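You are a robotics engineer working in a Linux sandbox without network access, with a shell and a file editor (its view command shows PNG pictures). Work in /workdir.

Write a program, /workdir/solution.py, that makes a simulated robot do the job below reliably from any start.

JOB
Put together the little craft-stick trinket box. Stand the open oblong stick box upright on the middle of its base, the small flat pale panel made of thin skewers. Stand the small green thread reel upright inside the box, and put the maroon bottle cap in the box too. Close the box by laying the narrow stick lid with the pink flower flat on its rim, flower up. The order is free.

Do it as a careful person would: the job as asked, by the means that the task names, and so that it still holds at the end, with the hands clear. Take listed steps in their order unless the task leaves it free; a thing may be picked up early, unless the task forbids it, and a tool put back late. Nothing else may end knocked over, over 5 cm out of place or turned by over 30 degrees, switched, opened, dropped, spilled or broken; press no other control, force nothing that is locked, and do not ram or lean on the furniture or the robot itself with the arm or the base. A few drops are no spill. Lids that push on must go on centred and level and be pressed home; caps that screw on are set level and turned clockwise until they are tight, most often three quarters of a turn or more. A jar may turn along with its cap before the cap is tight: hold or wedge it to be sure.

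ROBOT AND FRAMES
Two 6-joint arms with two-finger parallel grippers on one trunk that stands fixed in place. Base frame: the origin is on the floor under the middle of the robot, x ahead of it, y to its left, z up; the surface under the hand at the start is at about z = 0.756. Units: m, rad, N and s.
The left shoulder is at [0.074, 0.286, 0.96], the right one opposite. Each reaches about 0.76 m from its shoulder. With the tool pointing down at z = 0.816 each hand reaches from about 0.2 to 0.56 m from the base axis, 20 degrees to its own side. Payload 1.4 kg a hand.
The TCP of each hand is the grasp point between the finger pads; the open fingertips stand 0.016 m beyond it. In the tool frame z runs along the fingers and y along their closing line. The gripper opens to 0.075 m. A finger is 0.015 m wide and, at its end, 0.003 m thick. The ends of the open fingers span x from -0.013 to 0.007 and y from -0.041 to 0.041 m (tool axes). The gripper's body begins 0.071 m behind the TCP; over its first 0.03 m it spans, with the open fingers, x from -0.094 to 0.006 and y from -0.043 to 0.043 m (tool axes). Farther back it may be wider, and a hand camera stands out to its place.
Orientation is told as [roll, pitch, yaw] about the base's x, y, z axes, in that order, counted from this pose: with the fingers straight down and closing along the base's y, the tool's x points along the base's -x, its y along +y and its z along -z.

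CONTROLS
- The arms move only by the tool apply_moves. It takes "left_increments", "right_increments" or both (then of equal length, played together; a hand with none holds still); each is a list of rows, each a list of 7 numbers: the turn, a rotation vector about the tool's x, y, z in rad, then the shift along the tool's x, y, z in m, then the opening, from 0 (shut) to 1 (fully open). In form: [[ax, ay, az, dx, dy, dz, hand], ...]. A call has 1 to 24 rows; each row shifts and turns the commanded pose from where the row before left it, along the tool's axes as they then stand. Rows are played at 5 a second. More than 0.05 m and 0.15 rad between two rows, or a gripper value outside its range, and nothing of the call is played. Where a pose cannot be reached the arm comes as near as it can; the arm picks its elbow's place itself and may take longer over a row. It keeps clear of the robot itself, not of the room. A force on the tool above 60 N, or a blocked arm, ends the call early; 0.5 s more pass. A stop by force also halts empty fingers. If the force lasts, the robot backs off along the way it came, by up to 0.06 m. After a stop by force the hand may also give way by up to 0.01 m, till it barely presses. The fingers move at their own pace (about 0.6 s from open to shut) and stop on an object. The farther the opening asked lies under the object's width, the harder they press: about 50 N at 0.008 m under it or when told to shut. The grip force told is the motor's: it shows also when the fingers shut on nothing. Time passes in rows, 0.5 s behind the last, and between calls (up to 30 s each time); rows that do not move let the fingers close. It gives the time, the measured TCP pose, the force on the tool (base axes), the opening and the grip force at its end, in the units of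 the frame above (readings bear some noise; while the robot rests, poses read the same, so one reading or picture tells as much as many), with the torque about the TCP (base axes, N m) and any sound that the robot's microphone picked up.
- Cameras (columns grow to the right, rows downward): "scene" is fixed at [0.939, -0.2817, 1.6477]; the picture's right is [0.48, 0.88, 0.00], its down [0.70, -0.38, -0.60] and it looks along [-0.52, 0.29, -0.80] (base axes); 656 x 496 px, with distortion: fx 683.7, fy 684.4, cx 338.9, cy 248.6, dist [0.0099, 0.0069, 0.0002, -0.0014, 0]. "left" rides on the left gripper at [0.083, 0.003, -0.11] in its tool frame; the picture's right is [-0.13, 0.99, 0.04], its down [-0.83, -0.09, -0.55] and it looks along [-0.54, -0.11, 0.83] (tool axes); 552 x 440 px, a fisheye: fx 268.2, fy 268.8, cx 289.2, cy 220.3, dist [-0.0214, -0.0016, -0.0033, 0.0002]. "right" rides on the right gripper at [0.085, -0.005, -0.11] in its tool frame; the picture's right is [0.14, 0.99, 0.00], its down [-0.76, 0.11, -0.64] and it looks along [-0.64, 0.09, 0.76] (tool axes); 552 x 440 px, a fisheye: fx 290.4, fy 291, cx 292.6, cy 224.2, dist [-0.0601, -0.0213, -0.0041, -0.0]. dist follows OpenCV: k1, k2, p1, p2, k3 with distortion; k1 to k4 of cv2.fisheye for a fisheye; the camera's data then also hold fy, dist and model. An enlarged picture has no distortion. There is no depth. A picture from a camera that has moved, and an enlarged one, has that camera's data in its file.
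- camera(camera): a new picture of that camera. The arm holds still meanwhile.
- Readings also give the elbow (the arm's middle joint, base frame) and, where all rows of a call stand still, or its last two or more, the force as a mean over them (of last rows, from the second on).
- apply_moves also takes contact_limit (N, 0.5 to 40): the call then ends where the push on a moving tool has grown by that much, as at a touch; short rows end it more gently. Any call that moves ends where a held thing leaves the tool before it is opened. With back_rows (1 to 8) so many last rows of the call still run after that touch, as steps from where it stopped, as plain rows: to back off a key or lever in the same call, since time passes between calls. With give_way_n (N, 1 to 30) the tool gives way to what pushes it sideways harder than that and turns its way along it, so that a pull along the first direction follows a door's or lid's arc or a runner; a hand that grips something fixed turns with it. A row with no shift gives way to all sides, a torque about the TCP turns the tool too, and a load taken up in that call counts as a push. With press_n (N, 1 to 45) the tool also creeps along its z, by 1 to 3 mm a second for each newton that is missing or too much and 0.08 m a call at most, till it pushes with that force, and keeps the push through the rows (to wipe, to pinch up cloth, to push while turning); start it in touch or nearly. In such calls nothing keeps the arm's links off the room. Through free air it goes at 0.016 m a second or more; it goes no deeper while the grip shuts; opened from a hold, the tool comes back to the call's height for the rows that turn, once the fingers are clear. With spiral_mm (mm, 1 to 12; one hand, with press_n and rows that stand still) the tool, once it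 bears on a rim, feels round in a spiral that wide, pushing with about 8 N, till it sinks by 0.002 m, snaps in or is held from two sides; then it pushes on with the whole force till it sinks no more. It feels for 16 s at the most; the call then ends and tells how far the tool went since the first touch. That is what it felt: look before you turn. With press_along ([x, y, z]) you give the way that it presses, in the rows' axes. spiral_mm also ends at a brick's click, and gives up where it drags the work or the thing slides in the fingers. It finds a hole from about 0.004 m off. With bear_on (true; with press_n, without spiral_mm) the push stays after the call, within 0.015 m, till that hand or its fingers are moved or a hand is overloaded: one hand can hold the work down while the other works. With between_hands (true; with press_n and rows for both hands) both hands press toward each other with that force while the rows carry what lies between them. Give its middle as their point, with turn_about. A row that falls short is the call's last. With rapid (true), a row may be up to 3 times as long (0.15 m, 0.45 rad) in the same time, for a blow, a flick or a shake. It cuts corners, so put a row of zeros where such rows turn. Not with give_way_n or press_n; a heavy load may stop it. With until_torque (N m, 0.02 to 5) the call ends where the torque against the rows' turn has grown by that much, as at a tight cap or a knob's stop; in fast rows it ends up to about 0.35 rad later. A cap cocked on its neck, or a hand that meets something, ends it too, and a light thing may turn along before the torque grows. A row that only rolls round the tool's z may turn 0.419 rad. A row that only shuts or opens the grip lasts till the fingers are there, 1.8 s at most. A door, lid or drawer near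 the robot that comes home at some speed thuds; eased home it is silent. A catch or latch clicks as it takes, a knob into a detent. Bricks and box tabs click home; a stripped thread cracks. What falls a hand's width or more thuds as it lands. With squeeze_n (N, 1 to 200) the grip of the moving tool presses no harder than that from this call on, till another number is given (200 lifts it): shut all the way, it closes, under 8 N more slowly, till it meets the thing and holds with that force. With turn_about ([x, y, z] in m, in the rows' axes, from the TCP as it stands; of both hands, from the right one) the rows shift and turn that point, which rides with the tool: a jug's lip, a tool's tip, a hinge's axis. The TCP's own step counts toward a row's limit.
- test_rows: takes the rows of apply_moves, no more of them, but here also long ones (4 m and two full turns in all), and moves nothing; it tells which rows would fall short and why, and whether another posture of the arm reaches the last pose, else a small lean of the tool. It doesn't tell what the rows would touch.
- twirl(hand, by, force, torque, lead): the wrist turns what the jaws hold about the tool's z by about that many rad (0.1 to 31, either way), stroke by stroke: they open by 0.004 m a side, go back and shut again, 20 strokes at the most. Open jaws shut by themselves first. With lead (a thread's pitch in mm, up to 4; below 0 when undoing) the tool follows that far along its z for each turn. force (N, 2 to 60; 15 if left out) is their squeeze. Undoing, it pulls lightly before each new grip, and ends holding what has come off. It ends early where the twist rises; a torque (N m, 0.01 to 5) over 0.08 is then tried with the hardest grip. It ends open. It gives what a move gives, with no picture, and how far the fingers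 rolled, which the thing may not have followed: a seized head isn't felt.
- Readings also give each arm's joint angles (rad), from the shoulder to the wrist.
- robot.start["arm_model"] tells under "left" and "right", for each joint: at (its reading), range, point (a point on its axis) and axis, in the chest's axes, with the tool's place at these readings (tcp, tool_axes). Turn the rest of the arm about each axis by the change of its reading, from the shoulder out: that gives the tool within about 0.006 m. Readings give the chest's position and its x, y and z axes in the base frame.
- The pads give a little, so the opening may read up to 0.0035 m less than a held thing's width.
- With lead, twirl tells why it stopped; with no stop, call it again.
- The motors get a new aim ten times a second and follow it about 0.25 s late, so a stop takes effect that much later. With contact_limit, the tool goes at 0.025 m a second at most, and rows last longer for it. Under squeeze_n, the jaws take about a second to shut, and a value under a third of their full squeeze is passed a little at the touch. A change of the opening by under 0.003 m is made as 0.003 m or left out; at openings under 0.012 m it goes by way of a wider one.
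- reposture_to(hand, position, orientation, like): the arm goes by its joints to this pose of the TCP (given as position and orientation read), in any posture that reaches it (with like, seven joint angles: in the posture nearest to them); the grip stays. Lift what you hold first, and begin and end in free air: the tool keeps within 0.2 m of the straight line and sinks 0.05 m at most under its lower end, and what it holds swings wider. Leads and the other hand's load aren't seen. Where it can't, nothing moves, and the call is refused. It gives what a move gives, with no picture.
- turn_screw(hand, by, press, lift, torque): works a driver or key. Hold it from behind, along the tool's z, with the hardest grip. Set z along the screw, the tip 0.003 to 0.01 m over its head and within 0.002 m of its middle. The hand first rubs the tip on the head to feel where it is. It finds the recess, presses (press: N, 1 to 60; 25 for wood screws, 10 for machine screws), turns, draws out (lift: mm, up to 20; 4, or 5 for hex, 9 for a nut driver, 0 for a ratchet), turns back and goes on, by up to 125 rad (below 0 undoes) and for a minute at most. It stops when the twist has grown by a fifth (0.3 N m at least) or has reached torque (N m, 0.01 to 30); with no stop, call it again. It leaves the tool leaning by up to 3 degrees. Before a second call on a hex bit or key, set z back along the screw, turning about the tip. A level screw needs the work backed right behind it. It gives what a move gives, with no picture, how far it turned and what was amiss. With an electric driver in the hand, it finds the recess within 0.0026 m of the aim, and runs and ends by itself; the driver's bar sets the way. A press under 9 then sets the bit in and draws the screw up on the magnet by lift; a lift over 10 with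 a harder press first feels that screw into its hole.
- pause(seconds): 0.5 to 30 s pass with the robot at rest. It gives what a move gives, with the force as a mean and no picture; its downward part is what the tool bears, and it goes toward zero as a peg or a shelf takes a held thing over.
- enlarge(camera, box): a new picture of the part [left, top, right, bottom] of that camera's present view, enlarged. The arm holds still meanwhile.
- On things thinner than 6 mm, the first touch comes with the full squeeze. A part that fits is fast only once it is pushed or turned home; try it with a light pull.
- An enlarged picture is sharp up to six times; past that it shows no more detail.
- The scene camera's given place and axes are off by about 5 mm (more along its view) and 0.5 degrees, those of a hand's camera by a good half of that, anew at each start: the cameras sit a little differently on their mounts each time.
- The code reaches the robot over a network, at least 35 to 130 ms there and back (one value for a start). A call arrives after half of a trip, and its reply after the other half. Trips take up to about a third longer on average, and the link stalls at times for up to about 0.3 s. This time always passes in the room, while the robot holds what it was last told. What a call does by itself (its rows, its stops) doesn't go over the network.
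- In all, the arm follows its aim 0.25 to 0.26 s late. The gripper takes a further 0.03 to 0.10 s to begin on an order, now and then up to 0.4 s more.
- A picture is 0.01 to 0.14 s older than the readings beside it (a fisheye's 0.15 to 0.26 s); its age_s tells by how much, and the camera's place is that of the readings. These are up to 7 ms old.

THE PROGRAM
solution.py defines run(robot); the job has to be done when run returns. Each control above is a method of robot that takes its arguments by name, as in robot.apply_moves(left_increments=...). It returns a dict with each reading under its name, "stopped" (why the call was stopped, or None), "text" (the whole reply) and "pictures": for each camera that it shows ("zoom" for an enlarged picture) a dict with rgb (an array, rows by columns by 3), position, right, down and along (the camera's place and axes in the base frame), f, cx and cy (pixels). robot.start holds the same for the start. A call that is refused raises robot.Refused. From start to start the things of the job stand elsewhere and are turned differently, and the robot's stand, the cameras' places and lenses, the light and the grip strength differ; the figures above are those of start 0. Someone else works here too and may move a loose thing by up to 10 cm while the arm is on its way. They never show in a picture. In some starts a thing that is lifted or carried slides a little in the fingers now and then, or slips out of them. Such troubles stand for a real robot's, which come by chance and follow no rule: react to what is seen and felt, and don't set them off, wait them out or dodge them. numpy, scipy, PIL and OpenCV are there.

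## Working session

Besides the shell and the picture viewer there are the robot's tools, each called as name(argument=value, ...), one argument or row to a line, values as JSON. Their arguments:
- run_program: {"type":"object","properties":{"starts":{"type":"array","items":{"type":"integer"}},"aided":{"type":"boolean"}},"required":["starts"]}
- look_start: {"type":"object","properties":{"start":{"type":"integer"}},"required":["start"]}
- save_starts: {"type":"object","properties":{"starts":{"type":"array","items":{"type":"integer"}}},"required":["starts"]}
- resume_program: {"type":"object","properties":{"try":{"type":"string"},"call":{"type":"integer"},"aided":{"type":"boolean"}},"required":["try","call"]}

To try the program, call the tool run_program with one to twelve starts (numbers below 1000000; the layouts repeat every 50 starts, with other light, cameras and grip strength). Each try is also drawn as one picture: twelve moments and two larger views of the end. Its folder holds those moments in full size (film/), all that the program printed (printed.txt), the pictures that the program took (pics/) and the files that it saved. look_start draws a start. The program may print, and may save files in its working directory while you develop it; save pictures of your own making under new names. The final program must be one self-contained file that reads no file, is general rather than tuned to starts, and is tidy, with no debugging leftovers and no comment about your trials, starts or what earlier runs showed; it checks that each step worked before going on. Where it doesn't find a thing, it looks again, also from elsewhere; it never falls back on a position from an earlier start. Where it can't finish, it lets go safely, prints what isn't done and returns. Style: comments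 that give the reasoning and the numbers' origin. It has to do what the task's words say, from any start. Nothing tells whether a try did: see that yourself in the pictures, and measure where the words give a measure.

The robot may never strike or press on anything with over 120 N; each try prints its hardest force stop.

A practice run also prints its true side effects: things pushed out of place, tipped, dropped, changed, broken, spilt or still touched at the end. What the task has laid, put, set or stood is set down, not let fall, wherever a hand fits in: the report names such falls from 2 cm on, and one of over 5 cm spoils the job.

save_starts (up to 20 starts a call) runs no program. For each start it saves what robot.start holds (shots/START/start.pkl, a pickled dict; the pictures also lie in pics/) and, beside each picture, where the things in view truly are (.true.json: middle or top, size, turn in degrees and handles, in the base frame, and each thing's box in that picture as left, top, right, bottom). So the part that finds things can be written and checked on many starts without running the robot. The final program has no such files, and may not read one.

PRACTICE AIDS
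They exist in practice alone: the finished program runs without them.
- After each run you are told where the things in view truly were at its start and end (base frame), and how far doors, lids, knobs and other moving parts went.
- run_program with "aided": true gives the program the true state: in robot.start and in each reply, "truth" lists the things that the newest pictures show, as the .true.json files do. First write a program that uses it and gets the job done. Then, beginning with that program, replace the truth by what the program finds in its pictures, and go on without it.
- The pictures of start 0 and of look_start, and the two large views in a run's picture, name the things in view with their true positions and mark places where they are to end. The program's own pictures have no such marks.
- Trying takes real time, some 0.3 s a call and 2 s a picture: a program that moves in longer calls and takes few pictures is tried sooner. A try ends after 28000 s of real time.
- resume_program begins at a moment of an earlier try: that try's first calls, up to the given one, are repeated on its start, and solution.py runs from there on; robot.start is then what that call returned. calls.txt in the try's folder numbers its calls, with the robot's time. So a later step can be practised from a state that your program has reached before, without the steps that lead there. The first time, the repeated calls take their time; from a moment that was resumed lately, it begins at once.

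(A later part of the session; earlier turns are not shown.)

```bash
cd /workdir && wc -l src/*.py && cat src/a_head.py src/b_vision.py
```

```text
   91 src/a_head.py
  267 src/b_vision.py
  103 src/c_things.py
  290 src/d_arm.py
  304 src/e_plan.py
  543 src/f_job.py
 1598 total
"""Puts the craft-stick trinket box together."""
from collections import namedtuple

import cv2
import numpy as np
from scipy.spatial import ConvexHull
from scipy.spatial.transform import Rotation

MM = 0.001
DEG = np.pi / 180
UP = np.array([0.0, 0.0, 1.0])


class Trouble(Exception):
    """A step did not work out; the job looks at the table again and goes on from what it sees."""


class Stuck(Exception):
    """There is no way to go on."""


# ---------------------------------------------------------------- poses (4 x 4 matrices)

def turn(vector):
    return cv2.Rodrigues(np.asarray(vector, float))[0]


def turn_of(R):
    return Rotation.from_matrix(R[:3, :3]).as_rotvec()


def pose(place=(0, 0, 0), R=np.eye(3)):
    T = np.eye(4)
    T[:3, :3], T[:3, 3] = R, place
    return T


def flat(x, y, z=0.0, yaw=0.0):
    return pose((x, y, z), turn(UP * yaw))


def inv(T):
    return pose(-T[:3, :3].T @ T[:3, 3], T[:3, :3].T)


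def apply(T, points):
    return np.asarray(points) @ T[:3, :3].T + T[:3, 3]


def carried(poses, points):
    """The points as each of a stack of poses places them."""
    return points @ poses[..., :3, :3].swapaxes(-1, -2) + poses[..., None, :3, 3]


def nudge(T, step):
    """T shifted by step[:3] and turned about its own origin by step[3:], along the outer axes."""
    return pose(T[:3, 3] + step[:3], turn(step[3:]) @ T[:3, :3])


def step_to(T, goal):
    return np.r_[goal[:3, 3] - T[:3, 3], turn_of(goal[:3, :3] @ T[:3, :3].T)]


def raised(T, height):
    return pose(T[:3, 3] + UP * height, T[:3, :3])


def yaw_of(T):
    return np.arctan2(T[1, 0] - T[0, 1], T[0, 0] + T[1, 1])


def tilt_of(T):
    return np.arccos(np.clip(T[2, 2], -1, 1))


def levelled(T):
    return flat(*T[:3, 3], yaw_of(T))


def apart(A, B):
    return np.linalg.norm(A[:2, 3] - B[:2, 3])


def wrap(angle, period=2 * np.pi):
    return (angle + period / 2) % period - period / 2


def ramp(value, low, high):
    return np.clip((value - low) / (high - low), 0, 1)


# ---------------------------------------------------------------- pictures

class Picture:
    """A camera picture, white-balanced on the paper that covers the table, with its colour maps."""

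    def __init__(self, data):
        self.data, self.f = data, data["f"]
        axes = np.c_[data["right"], data["down"], data["along"]]
        self.pose = pose(data["position"], Rotation.from_matrix(axes).as_matrix())
        self.rgb = (data["rgb"] / self.paper_white(data["rgb"])).astype(np.float32)
        self.size = np.array(self.rgb.shape[1::-1])
        r, g, b = np.moveaxis(self.rgb, 2, 0)
        light = self.rgb.mean(2)
        level = light + 0.1
        colour = np.ptp(self.rgb, axis=2) / level
        # Differences over the light level hardly change in a shadow. Shaded paper keeps over
        # 0.4 of its light and under 0.2 of colour; the palest wood has 0.26 of colour.
        self.maps = {
            "yellow": (r + g) / 2 - b,
            "wood": ((r + g) / 2 - b) / level,
            "green": (g - r) / level + 0.3 * (1 - light),
            "red": (r + b / 2 - 1.5 * g) / level + 0.3 * (1 - light),
            "pink": (r + b / 2 - 1.5 * g) / level,
            "dark": 1 - light,
            "paper": ramp(light, 0.3, 0.45) * ramp(colour, 0.3, 0.18),
        }

    @staticmethod
    def paper_white(rgb):
        pixels = rgb[::4, ::4].reshape(-1, 3).astype(np.float32) + 1
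        light = pixels.mean(1)
        pale = (pixels.max(1) < 1.35 * pixels.min(1)) & (light > 60)
        if pale.sum() < 50:
            return np.full(3, 220.0)
        return np.median(pixels[pale & (light >= np.percentile(light[pale], 60))], axis=0)

    def project(self, points):
        """Pixels of points given in the camera's axes."""
        x, y, z = np.moveaxis(points, -1, 0)
        dist = self.data.get("dist")
        if self.data.get("model") == "fisheye":
            r = np.hypot(x, y) + 1e-12
            angle = np.minimum(np.arctan2(r, z), 1.45)
            scale = angle * np.polyval(np.r_[dist[::-1], 1], angle ** 2) / r
            x, y = x * scale, y * scale
        else:
            x, y = x / np.maximum(z, MM), y / np.maximum(z, MM)
            if dist is not None:
                k1, k2, p1, p2, k3 = dist
                r2 = np.minimum(x * x + y * y, 1)
                scale = 1 + r2 * (k1 + r2 * (k2 + r2 * k3))
                x, y = (x * scale + 2 * p1 * x * y + p2 * (r2 + 2 * x * x),
                        y * scale + 2 * p2 * x * y + p1 * (r2 + 2 * y * y))
        return np.stack([self.data["cx"] + self.f * x, self.data["cy"] + self.data.get("fy", self.f) * y], -1)

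    def shows(self, pixels, border=4):
        return ((pixels > border) & (pixels < self.size - 1 - border)).all(-1)


def sample(image, pixels):
    return cv2.remap(image, pixels.astype(np.float32), None, cv2.INTER_LINEAR, borderMode=cv2.BORDER_REPLICATE)


# ---------------------------------------------------------------- outlines of the things

def stroke(a, b, out, colour, count, trim=0.0, drop=0.0):
    """Outline points from a to b (mm), each as (near, far, out, along, colour). `out` points
    away from the thing. An upright side shows its foot (`near`, lower by `drop`) as the outline
    where it faces the camera, and its top (`far`) where it faces away."""
    a, b = np.array(a, float), np.array(b, float)
    length = np.linalg.norm(b - a)
    along = (b - a) / length
    return [(a + along * s - UP * drop, a + along * s, out, along, colour)
            for s in np.linspace(trim, length - trim, count)]


def line(a, b, low, high, colour, count, trim=0.0):
    """The level edge of an upright side, the thing on its left."""
    out = np.cross(np.r_[b, 0] - np.r_[a, 0], UP)
    return stroke((*a, high), (*b, high), out / np.linalg.norm(out), colour, count, trim, high - low)


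def arc(centre, radius, low, high, colour, count, span=(0, 360), taper=0.0):
    angles = np.linspace(*span, count, endpoint=span[1] - span[0] < 360) * DEG
    return [((*(centre + (radius - taper) * n), low), (*(centre + radius * n), high), (*n, 0), (-n[1], n[0], 0), colour)
            for n in np.c_[np.cos(angles), np.sin(angles)]]


def ring(centre, radius, height, count):
    return [edge[1] for edge in arc(centre, radius, height, height, None, count)]


def prism(corners, low, high):
    return [(x, y, z) for x, y, *_ in corners for z in (low, high)]


def solid(points):
    """The faces of the convex body round these points (mm)."""
    return np.unique(ConvexHull(np.array(points, float) * MM).equations.round(9), axis=0)


def hidden(eye, points, faces, margin=0.0):
    """Which points a convex body hides from the eye."""
    slope = (points - eye) @ faces[:, :3].T
    meet = (margin - faces[:, :3] @ eye - faces[:, 3]) / np.where(np.abs(slope) < 1e-12, 1e-12, slope)
    return np.where(slope < 0, meet, 0).max(-1).clip(0) < np.where(slope < 0, 1, meet).min(-1).clip(None, 1)


class Outline:
    """Edges of a thing in its own frame, with those of its parts that can hide them."""

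    def __init__(self, edges, parts=()):
        near, far, self.normal, self.along, self.colour = map(np.array, zip(*edges))
        self.near, self.far, self.parts = near * MM, far * MM, parts

    def points(self, eye):
        side = self.far - self.near
        outward = self.normal - UP * ((side * self.normal).sum(1) / np.maximum(side[:, 2], 1e-9))[:, None]
        return np.where((((eye - self.near) * outward).sum(1) > 0)[:, None], self.near, self.far)

    def in_view(self, seen, blockers, margin=2 * MM):
        """Which edge points nothing hides; `seen` and the blockers' poses are in the camera's axes."""
        eye = inv(seen)[:3, 3]
        points = self.points(eye)
        clear = np.ones(len(points), bool)
        for faces in self.parts:
            clear &= ~hidden(eye, points, faces)
        for place, faces in blockers:
            clear &= ~hidden(inv(place)[:3, 3], apply(inv(place) @ seen, points), faces, margin)
        return clear


# ---------------------------------------------------------------- finding an outline in a picture

def search(picture, thing, plane, extent, blockers, on_paper=True, cell=2 * MM, count=3):
    """The best poses of a thing that stands on `plane` (camera's axes) within +-extent of its
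    origin, as (score, pose in the plane). The picture is redrawn from above at each height at
    which the thing has edges, so that trying a place is only a shift of these views."""
    pad = int(np.ceil((thing.radius + 12 * MM) / cell))
    nx, ny = (int(e / cell) for e in extent)
    grid = np.stack(np.meshgrid(np.arange(-nx - pad, nx + pad + 1), np.arange(-ny - pad, ny + pad + 1),
                                [0], indexing="ij"), -1)[:, :, 0] * cell
    blur = max(0.5, 0.4 * cell * picture.f / np.linalg.norm(plane[:3, 3]))
    layers, views = {}, {}

    def view(colour, point):
        level = round(point[2] / cell)
        if level not in layers:
            points = apply(plane, grid + UP * level * cell)
            pixels = picture.project(points)
            layers[level] = pixels, picture.shows(pixels)
            for place, faces in blockers:
                layers[level][1][hidden(inv(place)[:3, 3], apply(inv(place), points), faces, 3 * MM)] = False
        if (colour, level) not in views:
            pixels, shown = layers[level]
            values = sample(cv2.GaussianBlur(picture.maps[colour], (0, 0), blur), pixels)
            views[colour, level] = np.where(shown, values, np.float32("nan"))
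        i, j = np.round(point[:2] / cell).astype(int) + pad
        return views[colour, level][i:i + 2 * nx + 1, j:j + 2 * ny + 1]

    scores, yaws = [], thing.yaws
    colours = [patch for patch in thing.patches if on_paper or patch[0] != "paper"]
    for yaw in yaws:
        spin, outline = flat(0, 0, 0, yaw), thing.outline
        points = outline.points(inv(plane @ spin)[:3, 3])
        use = np.flatnonzero(outline.in_view(plane @ spin, ()))[::2]
        edges, areas = np.zeros((2, 2 * nx + 1, 2 * ny + 1), np.float32)
        for point, out, colour in zip(apply(spin, points[use]), apply(spin, outline.normal[use]), outline.colour[use]):
            step = view(colour, point - 3 * MM * out) - view(colour, point + 3 * MM * out)
            edges += np.where(step == step, np.clip(step / 0.16, -1, 1), 0.3)
        for colour, low, high, point in colours:
            value = view(colour, apply(spin, np.array(point) * MM))
            areas += np.where(value == value, ramp(value, low, high), 0.5)
        scores.append(edges / len(use) * areas / len(colours))
    best, best_yaw, found = np.max(scores, 0), np.argmax(scores, 0), []
    for _ in range(count):
        i, j = np.unravel_index(best.argmax(), best.shape)
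        found.append((best[i, j], flat((i - nx) * cell, (j - ny) * cell, 0, yaws[best_yaw[i, j]])))
        best[np.hypot(*np.ogrid[-i:2 * nx + 1 - i, -j:2 * ny + 1 - j]) * cell < 0.6 * thing.radius] = -1
    return [(score, place) for score, place in found if score > 0.15]


class Edges:
    """The colour steps that a picture has within `reach` of an outline."""

    def __init__(self, picture, outline, seen, reach, blockers):
        self.picture, self.points = picture, outline.points(inv(seen)[:3, 3])
        pixels, beside, outside = (picture.project(apply(seen, self.points + 0.1 * MM * way))
                                   for way in (0, outline.along, outline.normal))
        along = (beside - pixels) / (np.linalg.norm(beside - pixels, axis=1, keepdims=True) + 1e-12)
        self.across = np.c_[along[:, 1], -along[:, 0]]
        self.across *= np.sign(((outside - pixels) * self.across).sum(1, keepdims=True))
        self.visible = picture.shows(pixels) & outline.in_view(seen, blockers)
        self.pixel = np.median(np.linalg.norm(apply(seen, self.points), axis=1)) / picture.f

        # The thing's own colour, averaged over 1.2 mm on either side, picks the step ...
        width, most = max(2, round(1.2 * MM / self.pixel)), max(3, round(reach / self.pixel))
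        offsets = np.arange(-most - width - 3, most + width + 4)
        lanes = [(pixels + k * max(1, 0.4 * MM / self.pixel) * along)[:, None] + offsets[:, None] * self.across[:, None]
                 for k in (-1, 0, 1)]
        profile = np.zeros(lanes[0].shape[:2], np.float32)
        for colour in set(outline.colour):
            own = outline.colour == colour
            profile[own] = np.mean([sample(picture.maps[colour], lane[own]) for lane in lanes], 0)
        step = cv2.filter2D(profile, -1, np.r_[np.ones(width), 0, -np.ones(width)][None] / width)
        rows = np.arange(len(step))
        at = (step * np.exp(-0.5 * (offsets / (1.2 * most)) ** 2) * (np.abs(offsets) <= most)).argmax(1)
        self.weight = ramp(step[rows, at], 0.04, 0.12) * self.visible

        # ... and the steepest change between the two colours that meet there places it finely.
        at = np.clip(at, width + 3, len(offsets) - width - 4)
        rgb = np.mean([sample(picture.rgb, lane) for lane in lanes], 0)
        blend = np.einsum("nsc,nc->ns", rgb, rgb[rows, at - width] - rgb[rows, at + width])
        slope = cv2.filter2D(blend, -1, np.array([[0.5, 1, 0, -1, -0.5]])).clip(0)
        slope_near = slope * (np.abs(np.arange(len(offsets)) - at[:, None]) <= max(2, width // 2 + 1))
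        at = np.clip(slope_near.argmax(1), 1, len(offsets) - 2)
        a, b, c = (slope[rows, at + k] for k in (-1, 0, 1))
        shift = offsets[at] + np.clip(0.5 * (c - a) / np.maximum(2 * b - a - c, 1e-6), -1, 1)
        self.pixels = pixels + shift[:, None] * self.across

    def misfit(self, seen):
        return ((self.picture.project(apply(seen, self.points)) - self.pixels) * self.across).sum(1) * self.pixel


def spread(*sigmas):
    return np.diag(np.square(sigmas))


def fit(picture, outline, view, guess, doubt, blockers=(), reaches=(5, 4, 3, 2, 1.2, 1.2)):
    """Lays an outline on the picture's edges. `view` leads from the frame of `guess` to the
    camera's axes; `doubt` is the covariance of the step from the guess to the truth. Returns the
    pose, its covariance and the share of the visible outline that lies on an edge."""
    step, prior = np.zeros(6), np.linalg.inv(doubt)
    for reach in np.array(reaches) * MM:
        edges = Edges(picture, outline, view @ nudge(guess, step), reach, blockers)
        misfit, *nearby = (edges.misfit(view @ nudge(guess, step + d)) for d in np.eye(7, 6, -1) * 1e-5)
        slopes = (nearby - misfit).T / 1e-5
        for power in (1, 2, 2, 2):
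            trust = (1 + (misfit / max(reach / 4, 0.7 * edges.pixel)) ** 2) ** -power
            weight = edges.weight * trust / max(0.5 * MM, 1.5 * edges.pixel) ** 2
            certainty = slopes.T @ (slopes * weight[:, None]) + prior
            step = step - np.linalg.solve(certainty, slopes.T @ (weight * misfit) + prior @ step)
            misfit = edges.misfit(view @ nudge(guess, step))
    good = (np.abs(misfit) < max(0.6 * MM, edges.pixel)) & (edges.weight > 0.5)
    # A few visible points fit anywhere, so at least 30 % of the outline counts as visible.
    return nudge(guess, step), np.linalg.inv(certainty), good.sum() / max(edges.visible.sum(), 0.3 * len(good))


class Camera:
    def __init__(self, robot, name):
        self.robot, self.name = robot, name
        self.lens = Picture(robot.start["pictures"][name])

    def whole(self):
        return Picture(self.robot.camera(camera=self.name)["pictures"][self.name])

    def close_up(self, points, margin):
        """An enlarged picture round these points (camera's axes), with some paper about them."""
        pixels = self.lens.project(points).clip(0, self.lens.size)
        middle = (pixels.min(0) + pixels.max(0)) / 2
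        half = np.ptp(pixels, axis=0).max() / 2 + self.lens.f * margin / np.linalg.norm(points.mean(0))
        half = np.clip(half, self.lens.size[1] / 12, self.lens.size[1] / 2)
        middle = middle.clip(half, self.lens.size - half)
        box = [int(v) for v in np.r_[middle - half, middle + half]]
        return Picture(self.robot.enlarge(camera=self.name, box=box)["pictures"]["zoom"])
```

```bash
cd /workdir && cat src/c_things.py src/e_plan.py
```

```text
# ---------------------------------------------------------------- the things (mm, measured in enlarged pictures)
# Each frame has its origin under the middle of the thing, x along its length and z up.

class Thing:
    """`patches` are points that should have a colour, as (map, none, full, point); `body` is a
    list of point sets whose hulls fill the thing; `spin` is the turn after which it looks alike."""

    def __init__(self, name, outline, patches, body, spin):
        self.name, self.outline, self.patches, self.spin = name, outline, patches, spin
        self.solids = [solid(part) for part in body]
        self.body = [np.array(part) * MM for part in body]
        self.corners = np.vstack(self.body)
        self.radius, self.height = np.hypot(*self.corners.T[:2]).max(), self.corners[:, 2].max()
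        self.yaws = np.arange(0, spin, 8 * DEG) if spin else [0.0]
        grid = np.mgrid[-64:65:8, -64:65:8, 1:2].reshape(3, -1).T * MM
        self.footprint = np.vstack([self.corners, grid[(grid @ self.solids[0][:, :3].T + self.solids[0][:, 3] < 0).all(1)]])


def patches(colour, none, full, points):
    return [(colour, none, full, point) for point in points]


def sides(corners):
    return zip(corners, corners[1:] + corners[:1])


# The box is a little wider at its +x end. Its long rim sticks lie on the short ones.
BOX_OUTSIDE = [(-50.5, -29.5), (44.8, -35.0), (49.8, 35.0), (-44.3, 29.7)]
BOX_INSIDE = [(-41.1, -21.5), (37.1, -26.0), (40.7, 25.9), (-36.5, 21.5)]
BOX_FLOOR, BOX_SEAT, BOX_TOP = 9.0, 43.8, 45.3
BOX_WELL = solid(prism(BOX_INSIDE, -100, 200))
BOX_WALLS = [solid(prism(outer + inner, 0, BOX_TOP)) for outer, inner in zip(sides(BOX_OUTSIDE), sides(BOX_INSIDE))]


def make_box():
    edges = []
    for k, (outer, inner) in enumerate(zip(sides(BOX_OUTSIDE), sides(BOX_INSIDE))):
        top, count = (BOX_SEAT, 14) if k % 2 else (BOX_TOP, 22)
        edges += line(*outer, top - 1.4, top, "yellow", count, 9.5)
        edges += line(*inner[::-1], top - 0.4, top, "yellow", count, 2)
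    for x, y in ((-41.0, 25.3), (47.3, 30.3), (-47.5, -25.6), (41.7, -30.5)):
        edges += arc((x, y), 4.5, BOX_TOP - 1.4, BOX_TOP, "yellow", 5, np.array([-50, 50]) + 180 * (x < 0))
    rim = [edge[1] for side in sides(list((np.array(BOX_OUTSIDE) + BOX_INSIDE) / 2))
           for edge in line(*side, BOX_TOP, BOX_TOP, None, 5, 5)]
    inside = [(x, y, BOX_TOP) for x in (-25, 0, 25) for y in (-12, 12)]
    return Thing("box", Outline(edges), patches("yellow", 0.15, 0.3, rim) + patches("paper", 1, 0, inside),
                 [prism(BOX_OUTSIDE, 0, BOX_TOP)], 2 * np.pi)


PANEL_CORNERS = [(-55.8, 40.0), (-51.5, -39.9), (55.8, -40.0), (51.5, 39.9)]
PANEL_TOP = 7.0


def make_panel():
    edges = []
    # Cross sticks stand out near the ends of the long sides, so those stretches are left out.
    for side, low, high, trim in zip(sides(PANEL_CORNERS), (3.2, 4.6) * 2, (6.0, 5.8) * 2, (4, 16) * 2):
        edges += line(*side, low, high, "wood", 24, trim)
    inside = [(x, y, 6) for x in (-42, -14, 14, 42) for y in (-28, 0, 28)]
    around = [(x, y, 6) for x in (-64, 64) for y in (-25, 0, 25)] + [(x, y, 6) for x in (-35, 0, 35) for y in (-49, 49)]
    return Thing("panel", Outline(edges), patches("wood", 0.1, 0.22, inside) + patches("paper", 0, 1, around),
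                 [prism(PANEL_CORNERS, 0, PANEL_TOP)], np.pi)


FLOWER = 30.4, 9.6


def make_lid():
    """A plate of sticks 1.7 thick with a pink stripe at its narrow end and a brown disc at the
    other; the flower stands over the disc, and a stick lies aslant along the +y side."""
    edges = line((-45, -17.5), (45, -23), 0.1, 1.7, "wood", 26, 9) + line((45, 22.2), (-45, 17.9), 0.1, 1.7, "wood", 22, 1)
    for across in (-1, -1 / 3, 1 / 3, 1):
        edges += arc((-44.6, 13.3 * across + 0.2), 4.3, 0.1, 1.7, "wood", 5, (130, 230))
        if across > -1:
            edges += arc((46.5, 18.3 * across - 0.4), 4.3, 0.1, 1.7, "wood", 5, (-50, 50))
    edges += arc((20.8, 1.8), 24.6, 3.8, 3.8, "dark", 10, (210, 300))
    # The pink strips still show when the lid is over the box, where wood on wood does not.
    for a, b, height, count in (((-42.2, 20.4), (-44.5, -16.4), 2.3, 14), ((-41.5, -15.5), (-37.8, 19.5), 3.3, 14),
                                ((-37.9, 20.4), (-42.2, 20.4), 2.3, 3), ((-44.5, -16.5), (-40.5, -16.7), 2.3, 3),
                                ((-20.6, 3.2), (-4.4, -11), 2.5, 8), ((-17.1, 7.4), (-20.6, 3.2), 2.5, 4),
                                ((42.6, -12.6), (40.3, -26.9), 2.3, 6), ((40.3, -27.2), (46.8, -27.5), 2.3, 4),
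                                ((46.8, -27.5), (47.8, -12), 2.3, 6)):
        edges += line(a, b, height, height, "pink", count, 1.2)
    flower = [(FLOWER[0] + x, FLOWER[1] + 0.93 * y, z + 0.37 * y) for x, y, _ in ring((0, 0), 22, 0, 12) for z in (18.6, 21.6)]
    stick = prism([(-36, 22), (-36, 12), (4, 8), (4, 19)], 2, 7)
    plate = prism([(-49, -17.5), (51, -24), (51, 22.2), (-49, 20.5)], 0, 3)
    colours = (patches("pink", 0.1, 0.3, ring(FLOWER, 12, 19, 10))
               + patches("wood", 0.1, 0.25, [(x, y, 2) for x in (-35, -22, -9) for y in (-12, 0)])
               + patches("paper", 0, 1, [(x, y, 1) for x in (-40, -15) for y in (-27, 29)]))
    return Thing("lid", Outline(edges, [solid(flower + [(4, 13, 18), (52, 30, 20)]), solid(stick)]), colours, [plate, flower], 2 * np.pi)


def make_round(name, colour, radius, height, taper):
    colours = patches(colour, 0.2, 0.4, ring((0, 0), 12, height / 2, 12)) + patches("paper", 0, 1, ring((0, 0), 28, height / 2, 12))
    return Thing(name, Outline(arc((0, 0), radius, 0.2, height - 0.2, colour, 60, taper=taper)), colours,
                 [prism(ring((0, 0), radius, 0, 12), 0, height)], 0)


BOX, PANEL, LID = make_box(), make_panel(), make_lid()
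REEL, CAP = make_round("reel", "green", 16.0, 20.0, 0.1), make_round("cap", "red", 17.5, 12.0, 0.9)
THINGS = BOX, PANEL, LID, REEL, CAP


# ---------------------------------------------------------------- ways to hold and to put each thing

TABLE_LEVEL = 0.76  # within 1 cm; the hands' cameras tell the rest
NEVER = 1000.0
TURNS = np.arange(0, 360, 15) * DEG
LEANS = np.arange(0, 51, 10) * DEG
# Firm enough for things of 3 to 30 g, and far from denting them (N).
SQUEEZE = {BOX: 25, LID: 18, REEL: 15, CAP: 12}
# How much the fingers open to let go; in the box there is little room for it.
RELEASE = {BOX: 9 * MM, LID: 12 * MM, REEL: 4 * MM, CAP: 7 * MM}


class Grip:
    """The hand's pose in the thing's frame, the gap to come with, the width held, and a cost."""

    def __init__(self, point, yaw, lean, gap, width, cost):
        self.hand = hand_pose(np.array(point) * MM, yaw, lean)
        self.tip, self.gap, self.width = point[2] * MM, gap * MM, width * MM
        # The camera must stay 30 mm over the table; it sees less well the lower it gets.
        too_low = apply(self.hand, hand_points(0)[-5:])[:, 2].min() < 30 * MM
        self.cost = cost + NEVER * too_low + 2 * ramp(lean, 0.3, 0.9) ** 2


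def box_grips():
    """By one wall, with the fingertips clear of what is inside, or across the whole box."""
    grips = []
    for a, b in sides(list((np.array(BOX_OUTSIDE) + BOX_INSIDE) / 2)):
        yaw, long = np.arctan2(*(b - a)[::-1]), np.linalg.norm(b - a) > 70
        for share in (0.3, 0.5, 0.7) if long else (0.5,):
            grips += [Grip((*(a + share * (b - a)), 33), yaw + back, lean, 24, 8.7, 0.5 + abs(share - 0.5))
                      for back in (0, np.pi) for lean in LEANS]
    return grips + [Grip((x, 0, 28), back, lean, 75, 65.2 + 0.115 * x, abs(x) / 50)
                    for x in (-25, 0) for back in (0, np.pi) for lean in LEANS]


def lid_grips():
    """By the flower, like a knob, or by the plate's long edges. The flower slopes across the
    lid, so it holds only while the fingers close within 40 degrees of the lid's length. At the
    edges the fingertips are on the table, as near to the heavy end as they can be without
    touching the flower, which begins at x = 12 and is 28 high."""
    grips = []
    for lean in LEANS:
        grips += [Grip((*FLOWER, 8), (side + off) * DEG, lean, 56, 36, 1.5 * (off / 40) ** 2)
                  for side in (90, 270) for off in (0, -20, 20, -40, 40)]
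        for yaw, spill in ((0, 7 + 28 * np.tan(max(42 * DEG - lean, 0))), (np.pi, 5 + 28 * np.tan(lean))):
            for x in sorted({min(10 - spill, -4), -30}):
                grips.append(Grip((x, 0, 0), yaw, lean, 58, 40.3 + 0.11 * x, 0.5 - x / 40 + 2 * lean))
    return grips


GRIPS = {
    BOX: box_grips(),
    LID: lid_grips(),
    # The box is too narrow for whole fingers, so these two are held by their top 6 or 7 mm:
    # the reel from both sides (with a narrow gap to take it from the box), the cap by its wall.
    REEL: [Grip((0, 0, 13), 0, lean, gap, 31.5, cost) for lean in LEANS for gap, cost in ((48, 0), (38, 2))],
    CAP: [Grip((0, side * 16.5, 5.5), 0, lean, 16, 3.3, 0) for lean in LEANS for side in (-1, 1)],
}


def crowding(hands, gap):
    """Cost of hand poses (in the box's frame) by the room left between the fingers and the walls."""
    points = carried(hands, finger_points(gap, range(0, 48, 2)))
    room = -(points @ BOX_WELL[:, :3].T + BOX_WELL[:, 3]).max(-1)
    room = np.where(points[..., 2] < BOX_TOP * MM, room, 1).min(-1)
    return ramp(room, 4 * MM, 0) ** 2 + 2 * ramp(room, 1.2 * MM, 0) + NEVER * (room < 0)


class Goal:
    """Where a thing is to go: a choice of poses, with costs, in the frame of what it is put on."""

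    def __init__(self, base, poses, costs=0.0, inside=False):
        self.base, self.poses, self.costs, self.inside = base, np.array(poses), np.zeros(len(poses)) + costs, inside

    def costs_with(self, hands, gap):
        """Cost of each pose with each of the hand poses (in the thing's frame)."""
        return self.costs[:, None] + (crowding(self.poses[:, None] @ hands, gap) if self.inside else np.zeros(len(hands)))


def in_box(x):
    """On the floor, or a few mm over it where the fingers could not open any lower."""
    choices = [(yaw, up) for yaw in range(0, 360, 10) for up in (0, 3, 6, 9)]
    return Goal(BOX, [flat(x * MM, 0, (BOX_FLOOR + up) * MM, yaw * DEG) for yaw, up in choices],
                [up / 6 + (up / 9) ** 2 for _, up in choices], inside=True)


def lengthwise(base, height, offs, costs, reversed_cost):
    return Goal(base, [flat(0, 0, height * MM, (end + off) * DEG) for end in (0, 180) for off in offs],
                np.r_[costs, np.add(costs, reversed_cost)])


# The box is 77 long inside: the cap (35) goes in the narrow end and the reel (32) in the wide one,
# where the fingers fit beside it. The box's feet only just fit on the panel and the lid only rests
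# on the short rim sticks, so both go lengthwise; a few degrees off are allowed where reach is short.
GOALS = {
    CAP: in_box(-19.5),
    REEL: in_box(19.5),
    BOX: lengthwise(PANEL, PANEL_TOP, (0, -4, 4, -7, 7), (0, 0.8, 0.8, 2.5, 2.5), 0),
    LID: lengthwise(BOX, BOX_SEAT, (0, -4, 4), (0, 1.5, 1.5), 0.5),
}
LEVEL = 4 * DEG  # what tilts more than this does not lie flat


def skew(thing, base):
    return abs(wrap(yaw_of(thing) - yaw_of(base), np.pi))


def stands_on(box, panel):
    """The box's feet are all on the panel while it is within 8 mm of the middle and 11 degrees of lengthwise."""
    return apart(box, panel) < 8 * MM and skew(box, panel) < 11 * DEG and tilt_of(box) < LEVEL


def closes(lid, box):
    """The lid overlaps each short rim stick by 11 mm, so within 7 mm of the middle it lies safely."""
    return apart(lid, box) < 7 * MM and skew(lid, box) < 10 * DEG and tilt_of(lid) < 1.5 * LEVEL


def over(thing, place, point):
    """Whether a point lies over the thing's footprint."""
    faces = thing.solids[0]
    return bool((faces[:, :3] @ np.r_[apply(inv(place), point)[:2], MM] + faces[:, 3] < 0).all())


# ---------------------------------------------------------------- the table

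class Ground:
    """How high things stand on the table, from one scene picture. What is not paper is taken as
    an obstacle: narrow ones are low, like the peg; wide ones reach as high as the picture allows."""

    CELL, CORNER, SHAPE = 4 * MM, np.array([0.25, -0.7]), (160, 350)

    def __init__(self, picture, places):
        self.places, self.cache = dict(places), {}
        grid = np.dstack([np.indices(self.SHAPE).transpose(1, 2, 0) * self.CELL + self.CORNER,
                          np.full(self.SHAPE, TABLE_LEVEL)])

        def covered(height):
            pixels = picture.project(apply(inv(picture.pose), grid + UP * height))
            return ~picture.shows(pixels, 0) | (sample(picture.maps["paper"], pixels) < 0.5)

        foot = covered(0)
        for thing, place in places.items():
            for faces in thing.solids:
                foot &= ~hidden(apply(inv(place), picture.pose[:3, 3]), apply(inv(place), grid), faces, 8 * MM)
        narrow, wide = (cv2.morphologyEx(foot.astype(np.uint8), cv2.MORPH_OPEN, disc) > 0
                        for disc in (np.ones((2, 2)), self.disc(14 * MM)))
        # What shows before a good stretch of paper has begun is the floor, not something on the table.
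        wide &= np.cumsum(~foot, axis=0) * self.CELL > 0.15
        self.clutter = np.where(narrow, 15 * MM, 0).astype(np.float32)
        for height in np.arange(20, 110, 10) * MM:
            self.clutter[wide] = height
            wide &= covered(height)

    def update(self, thing, place):
        self.places[thing], self.cache = place, {}

    def disc(self, radius):
        size = 2 * round(radius / self.CELL) + 1
        return cv2.getStructuringElement(cv2.MORPH_ELLIPSE, (size, size))

    def height_at(self, points, margin, without):
        """The highest obstacle within `margin` of each point."""
        if (margin, without) not in self.cache:
            heights = self.clutter.copy()
            for thing, place in self.places.items():
                for part in thing.body if thing not in without else ():
                    corners = apply(place, part)
                    cells = ((corners[:, :2] - self.CORNER) / self.CELL).round().astype(np.int32)
                    patch = cv2.fillConvexPoly(np.zeros_like(heights), cv2.convexHull(cells[:, ::-1].copy()), 1.0)
                    heights = np.maximum(heights, patch * np.float32(corners[:, 2].max() - TABLE_LEVEL))
            self.cache[margin, without] = cv2.dilate(heights, self.disc(margin))
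        cells = ((points[..., :2] - self.CORNER) / self.CELL).round().astype(int).clip(0, np.array(self.SHAPE) - 1)
        return self.cache[margin, without][cells[..., 0], cells[..., 1]]

    def overlap(self, hands, points, margin, without):
        """How far the hand (`points`, tool axes) would have to rise to pass over all obstacles."""
        spots = carried(hands, points)
        heights = self.height_at(spots, margin, without)
        return np.where(heights > 0, heights + TABLE_LEVEL - spots[..., 2], -1).max(-1)

    def free_spots(self, thing, known):
        """Places with room for the thing, with a cost for tight ones. Pale floor looks like
        paper, so they keep between and behind points that are `known` to be on the table."""
        edges = ConvexHull(np.vstack([known, known + (0.1, 0)])).equations
        points = np.mgrid[0.3:0.7:0.02, -0.4:0.4:0.02].reshape(2, -1).T
        points = points[(points @ edges[:, :2].T + edges[:, 2]).max(1) < -15 * MM]
        spots = np.array([flat(*point, TABLE_LEVEL, yaw) for point in points for yaw in TURNS]).reshape(-1, 4, 4)
        cover = carried(spots, thing.footprint)
        beyond = (cover[..., :2] @ edges[:, :2].T + edges[:, 2]).max((1, 2))
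        cost = 4 * ramp(beyond, 0, 25 * MM) ** 2 + NEVER * (beyond > 25 * MM)
        for margin, price in ((12, NEVER), (20, 3), (28, 1), (44, 0.3)):
            cost += price * (self.height_at(cover, margin * MM, (thing,)).max(1) > 0)
        return spots[cost < NEVER], cost[cost < NEVER]

    def stances(self, arm, hands, gap, without):
        """Cost of working at these hand poses, by the arm's stretch and the room round the hand."""
        cost = arm.strain(hands)
        able = cost < NEVER
        for margin, price in ((4, 10), (12, 2), (24, 0.5)):
            overlap = self.overlap(hands[able], hand_points(gap), margin * MM, without)
            cost[able] += price * ramp(overlap, -6 * MM, 6 * MM)
        return cost


# ---------------------------------------------------------------- choosing the next move

Move = namedtuple("Move", "cost thing arm grip place goal")


class Planner:
    """Chooses arm, grip and place by their costs. A thing that no one grip can take to its
    goal is first set down where another grip or the other hand can."""

    HANDLING = 2.5  # the cost of one more pick and put

    def __init__(self, arms, ground, places, known, failures):
        self.arms, self.ground, self.places, self.known, self.failures = arms, ground, places, known, failures

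    def holding(self, thing, places, without=()):
        """Costs as [place, arm, grip] of holding the thing at the places."""
        return np.stack([np.stack([self.ground.stances(arm, places @ grip.hand, grip.gap, (thing, *without))
                                   for grip in GRIPS[thing]], -1) for arm in self.arms], 1)

    def putting(self, thing, places, goal):
        """Costs as [place, arm, grip] of the thing's best pose on a base that stands at the places."""
        cost = np.full((len(places), len(self.arms), len(GRIPS[thing])), NEVER)
        for k, grip in enumerate(GRIPS[thing]):
            gap = grip.width + RELEASE[thing]
            own = goal.costs_with(grip.hand[None], gap)[:, 0]
            best = [p for p in np.argsort(own)[:20] if own[p] < NEVER]
            for a, arm in enumerate(self.arms if best else ()):
                hands = places[:, None] @ (goal.poses[best] @ grip.hand)
                cost[:, a, k] = (self.ground.stances(arm, hands, gap, (thing, goal.base)) + own[best]).min(1)
        return cost

    def taking(self, thing):
        """The ways the thing may count as turned where it is, and the costs of taking it there."""
        place, box = self.places[thing], self.places[BOX]
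        places = np.array([place] if thing.spin else [place @ flat(0, 0, 0, yaw) for yaw in TURNS])
        on_box = thing is not BOX and over(BOX, box, place[:3, 3])
        cost = self.holding(thing, places, (BOX,) * on_box) + self.HANDLING
        for k, grip in enumerate(GRIPS[thing]):
            cost[:, :, k] += grip.cost + (crowding(inv(box) @ places @ grip.hand, grip.gap)[:, None] if on_box else 0)
            cost[:, :, k] += [1.5 * self.failures.count((arm, grip)) for arm in self.arms]
        return places, cost

    def finishing(self, thing):
        return self.putting(thing, self.places[GOALS[thing].base][None], GOALS[thing])[0]

    def stopovers(self, thing, start):
        """Free spots with their [spot, arm, grip] costs of getting there and of leaving again."""
        spots, tight = self.ground.free_spots(thing, self.known)
        stance = leave = self.holding(thing, spots)
        if not thing.spin:
            same = (np.abs(spots[:, None, :2, 3] - spots[:, :2, 3]) < MM).all(-1)
            leave = np.array([stance[row].min(0) for row in same]).reshape(stance.shape)
        return spots, start + stance + tight[:, None, None], leave + [grip.cost for grip in GRIPS[thing]] + self.HANDLING

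    def choose(self, thing, places, source, options):
        total, costs, goal = min(options, key=lambda option: option[0])
        a, k = np.unravel_index(costs.argmin(), costs.shape)
        return Move(total, thing, self.arms[a], GRIPS[thing][k], places[source[:, a, k].argmin()], goal)

    def move(self, thing, aside=False):
        """The best move toward the thing's goal or, with `aside`, out of the way."""
        places, source = self.taking(thing)
        start, end = source.min(0), self.finishing(thing)
        options = [((start + end).min() + NEVER * aside, start + end, GOALS[thing])]
        if options[0][0] > 2 * self.HANDLING + start.min():
            spots, there, leave = self.stopovers(thing, start)
            totals = there.min((1, 2), initial=NEVER) + (leave + end).min((1, 2), initial=NEVER)
            options += [(totals[s], there[s], Goal(None, spots[s:s + 1])) for s in np.argsort(totals)[:1]]
        return self.choose(thing, places, source, options)

    def move_to_fill(self, things):
        """The next move toward having these things in the box. Fingers fit in it only at a few
        angles, so the box is first taken to wherever filling it and going on is easiest."""
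        starts = {thing: self.taking(thing)[1].min(0) for thing in things}

        def via(start, end):
            direct = (start + end).min((-1, -2))
            return np.minimum(direct, start.min((-1, -2)) + 2 * self.HANDLING + end.min((-1, -2)))

        def filling(boxes):
            return sum(via(starts[thing], self.putting(thing, boxes, GOALS[thing])) for thing in things)

        places, source = self.taking(BOX)
        end, panel = self.finishing(BOX), self.places[PANEL]
        stay = filling(places)[0] + (0 if stands_on(places[0], panel) else via(source[0], end))
        options = [(NEVER, source[0], None)]
        if stay > (len(things) + 1) * self.HANDLING and all(start.min() < NEVER for start in starts.values()):
            spots, there, leave = self.stopovers(BOX, source[0])
            few = np.argsort(there.min((1, 2), initial=NEVER) + via(leave, end))[:600]
            totals = there[few].min((1, 2), initial=NEVER) + via(leave[few], end) + filling(spots[few])
            options += [(total, there[s], Goal(None, spots[s:s + 1])) for total, s in zip(totals, few)]
            if not any(apart(self.places[thing], panel) < PANEL.radius for thing in things):
                for seat, extra in zip(GOALS[BOX].poses, GOALS[BOX].costs):
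                    there = source[0] + self.putting(BOX, panel[None], Goal(PANEL, [seat], extra))[0]
                    options.append((there.min() + filling((panel @ seat)[None])[0], there, Goal(PANEL, [seat])))
        best = self.choose(BOX, places, source, options)
        note("fill plan: stay", round(stay, 1), "move", round(best.cost, 1))
        return best if best.cost < min(stay - 1, NEVER) else self.move(things[0])
```

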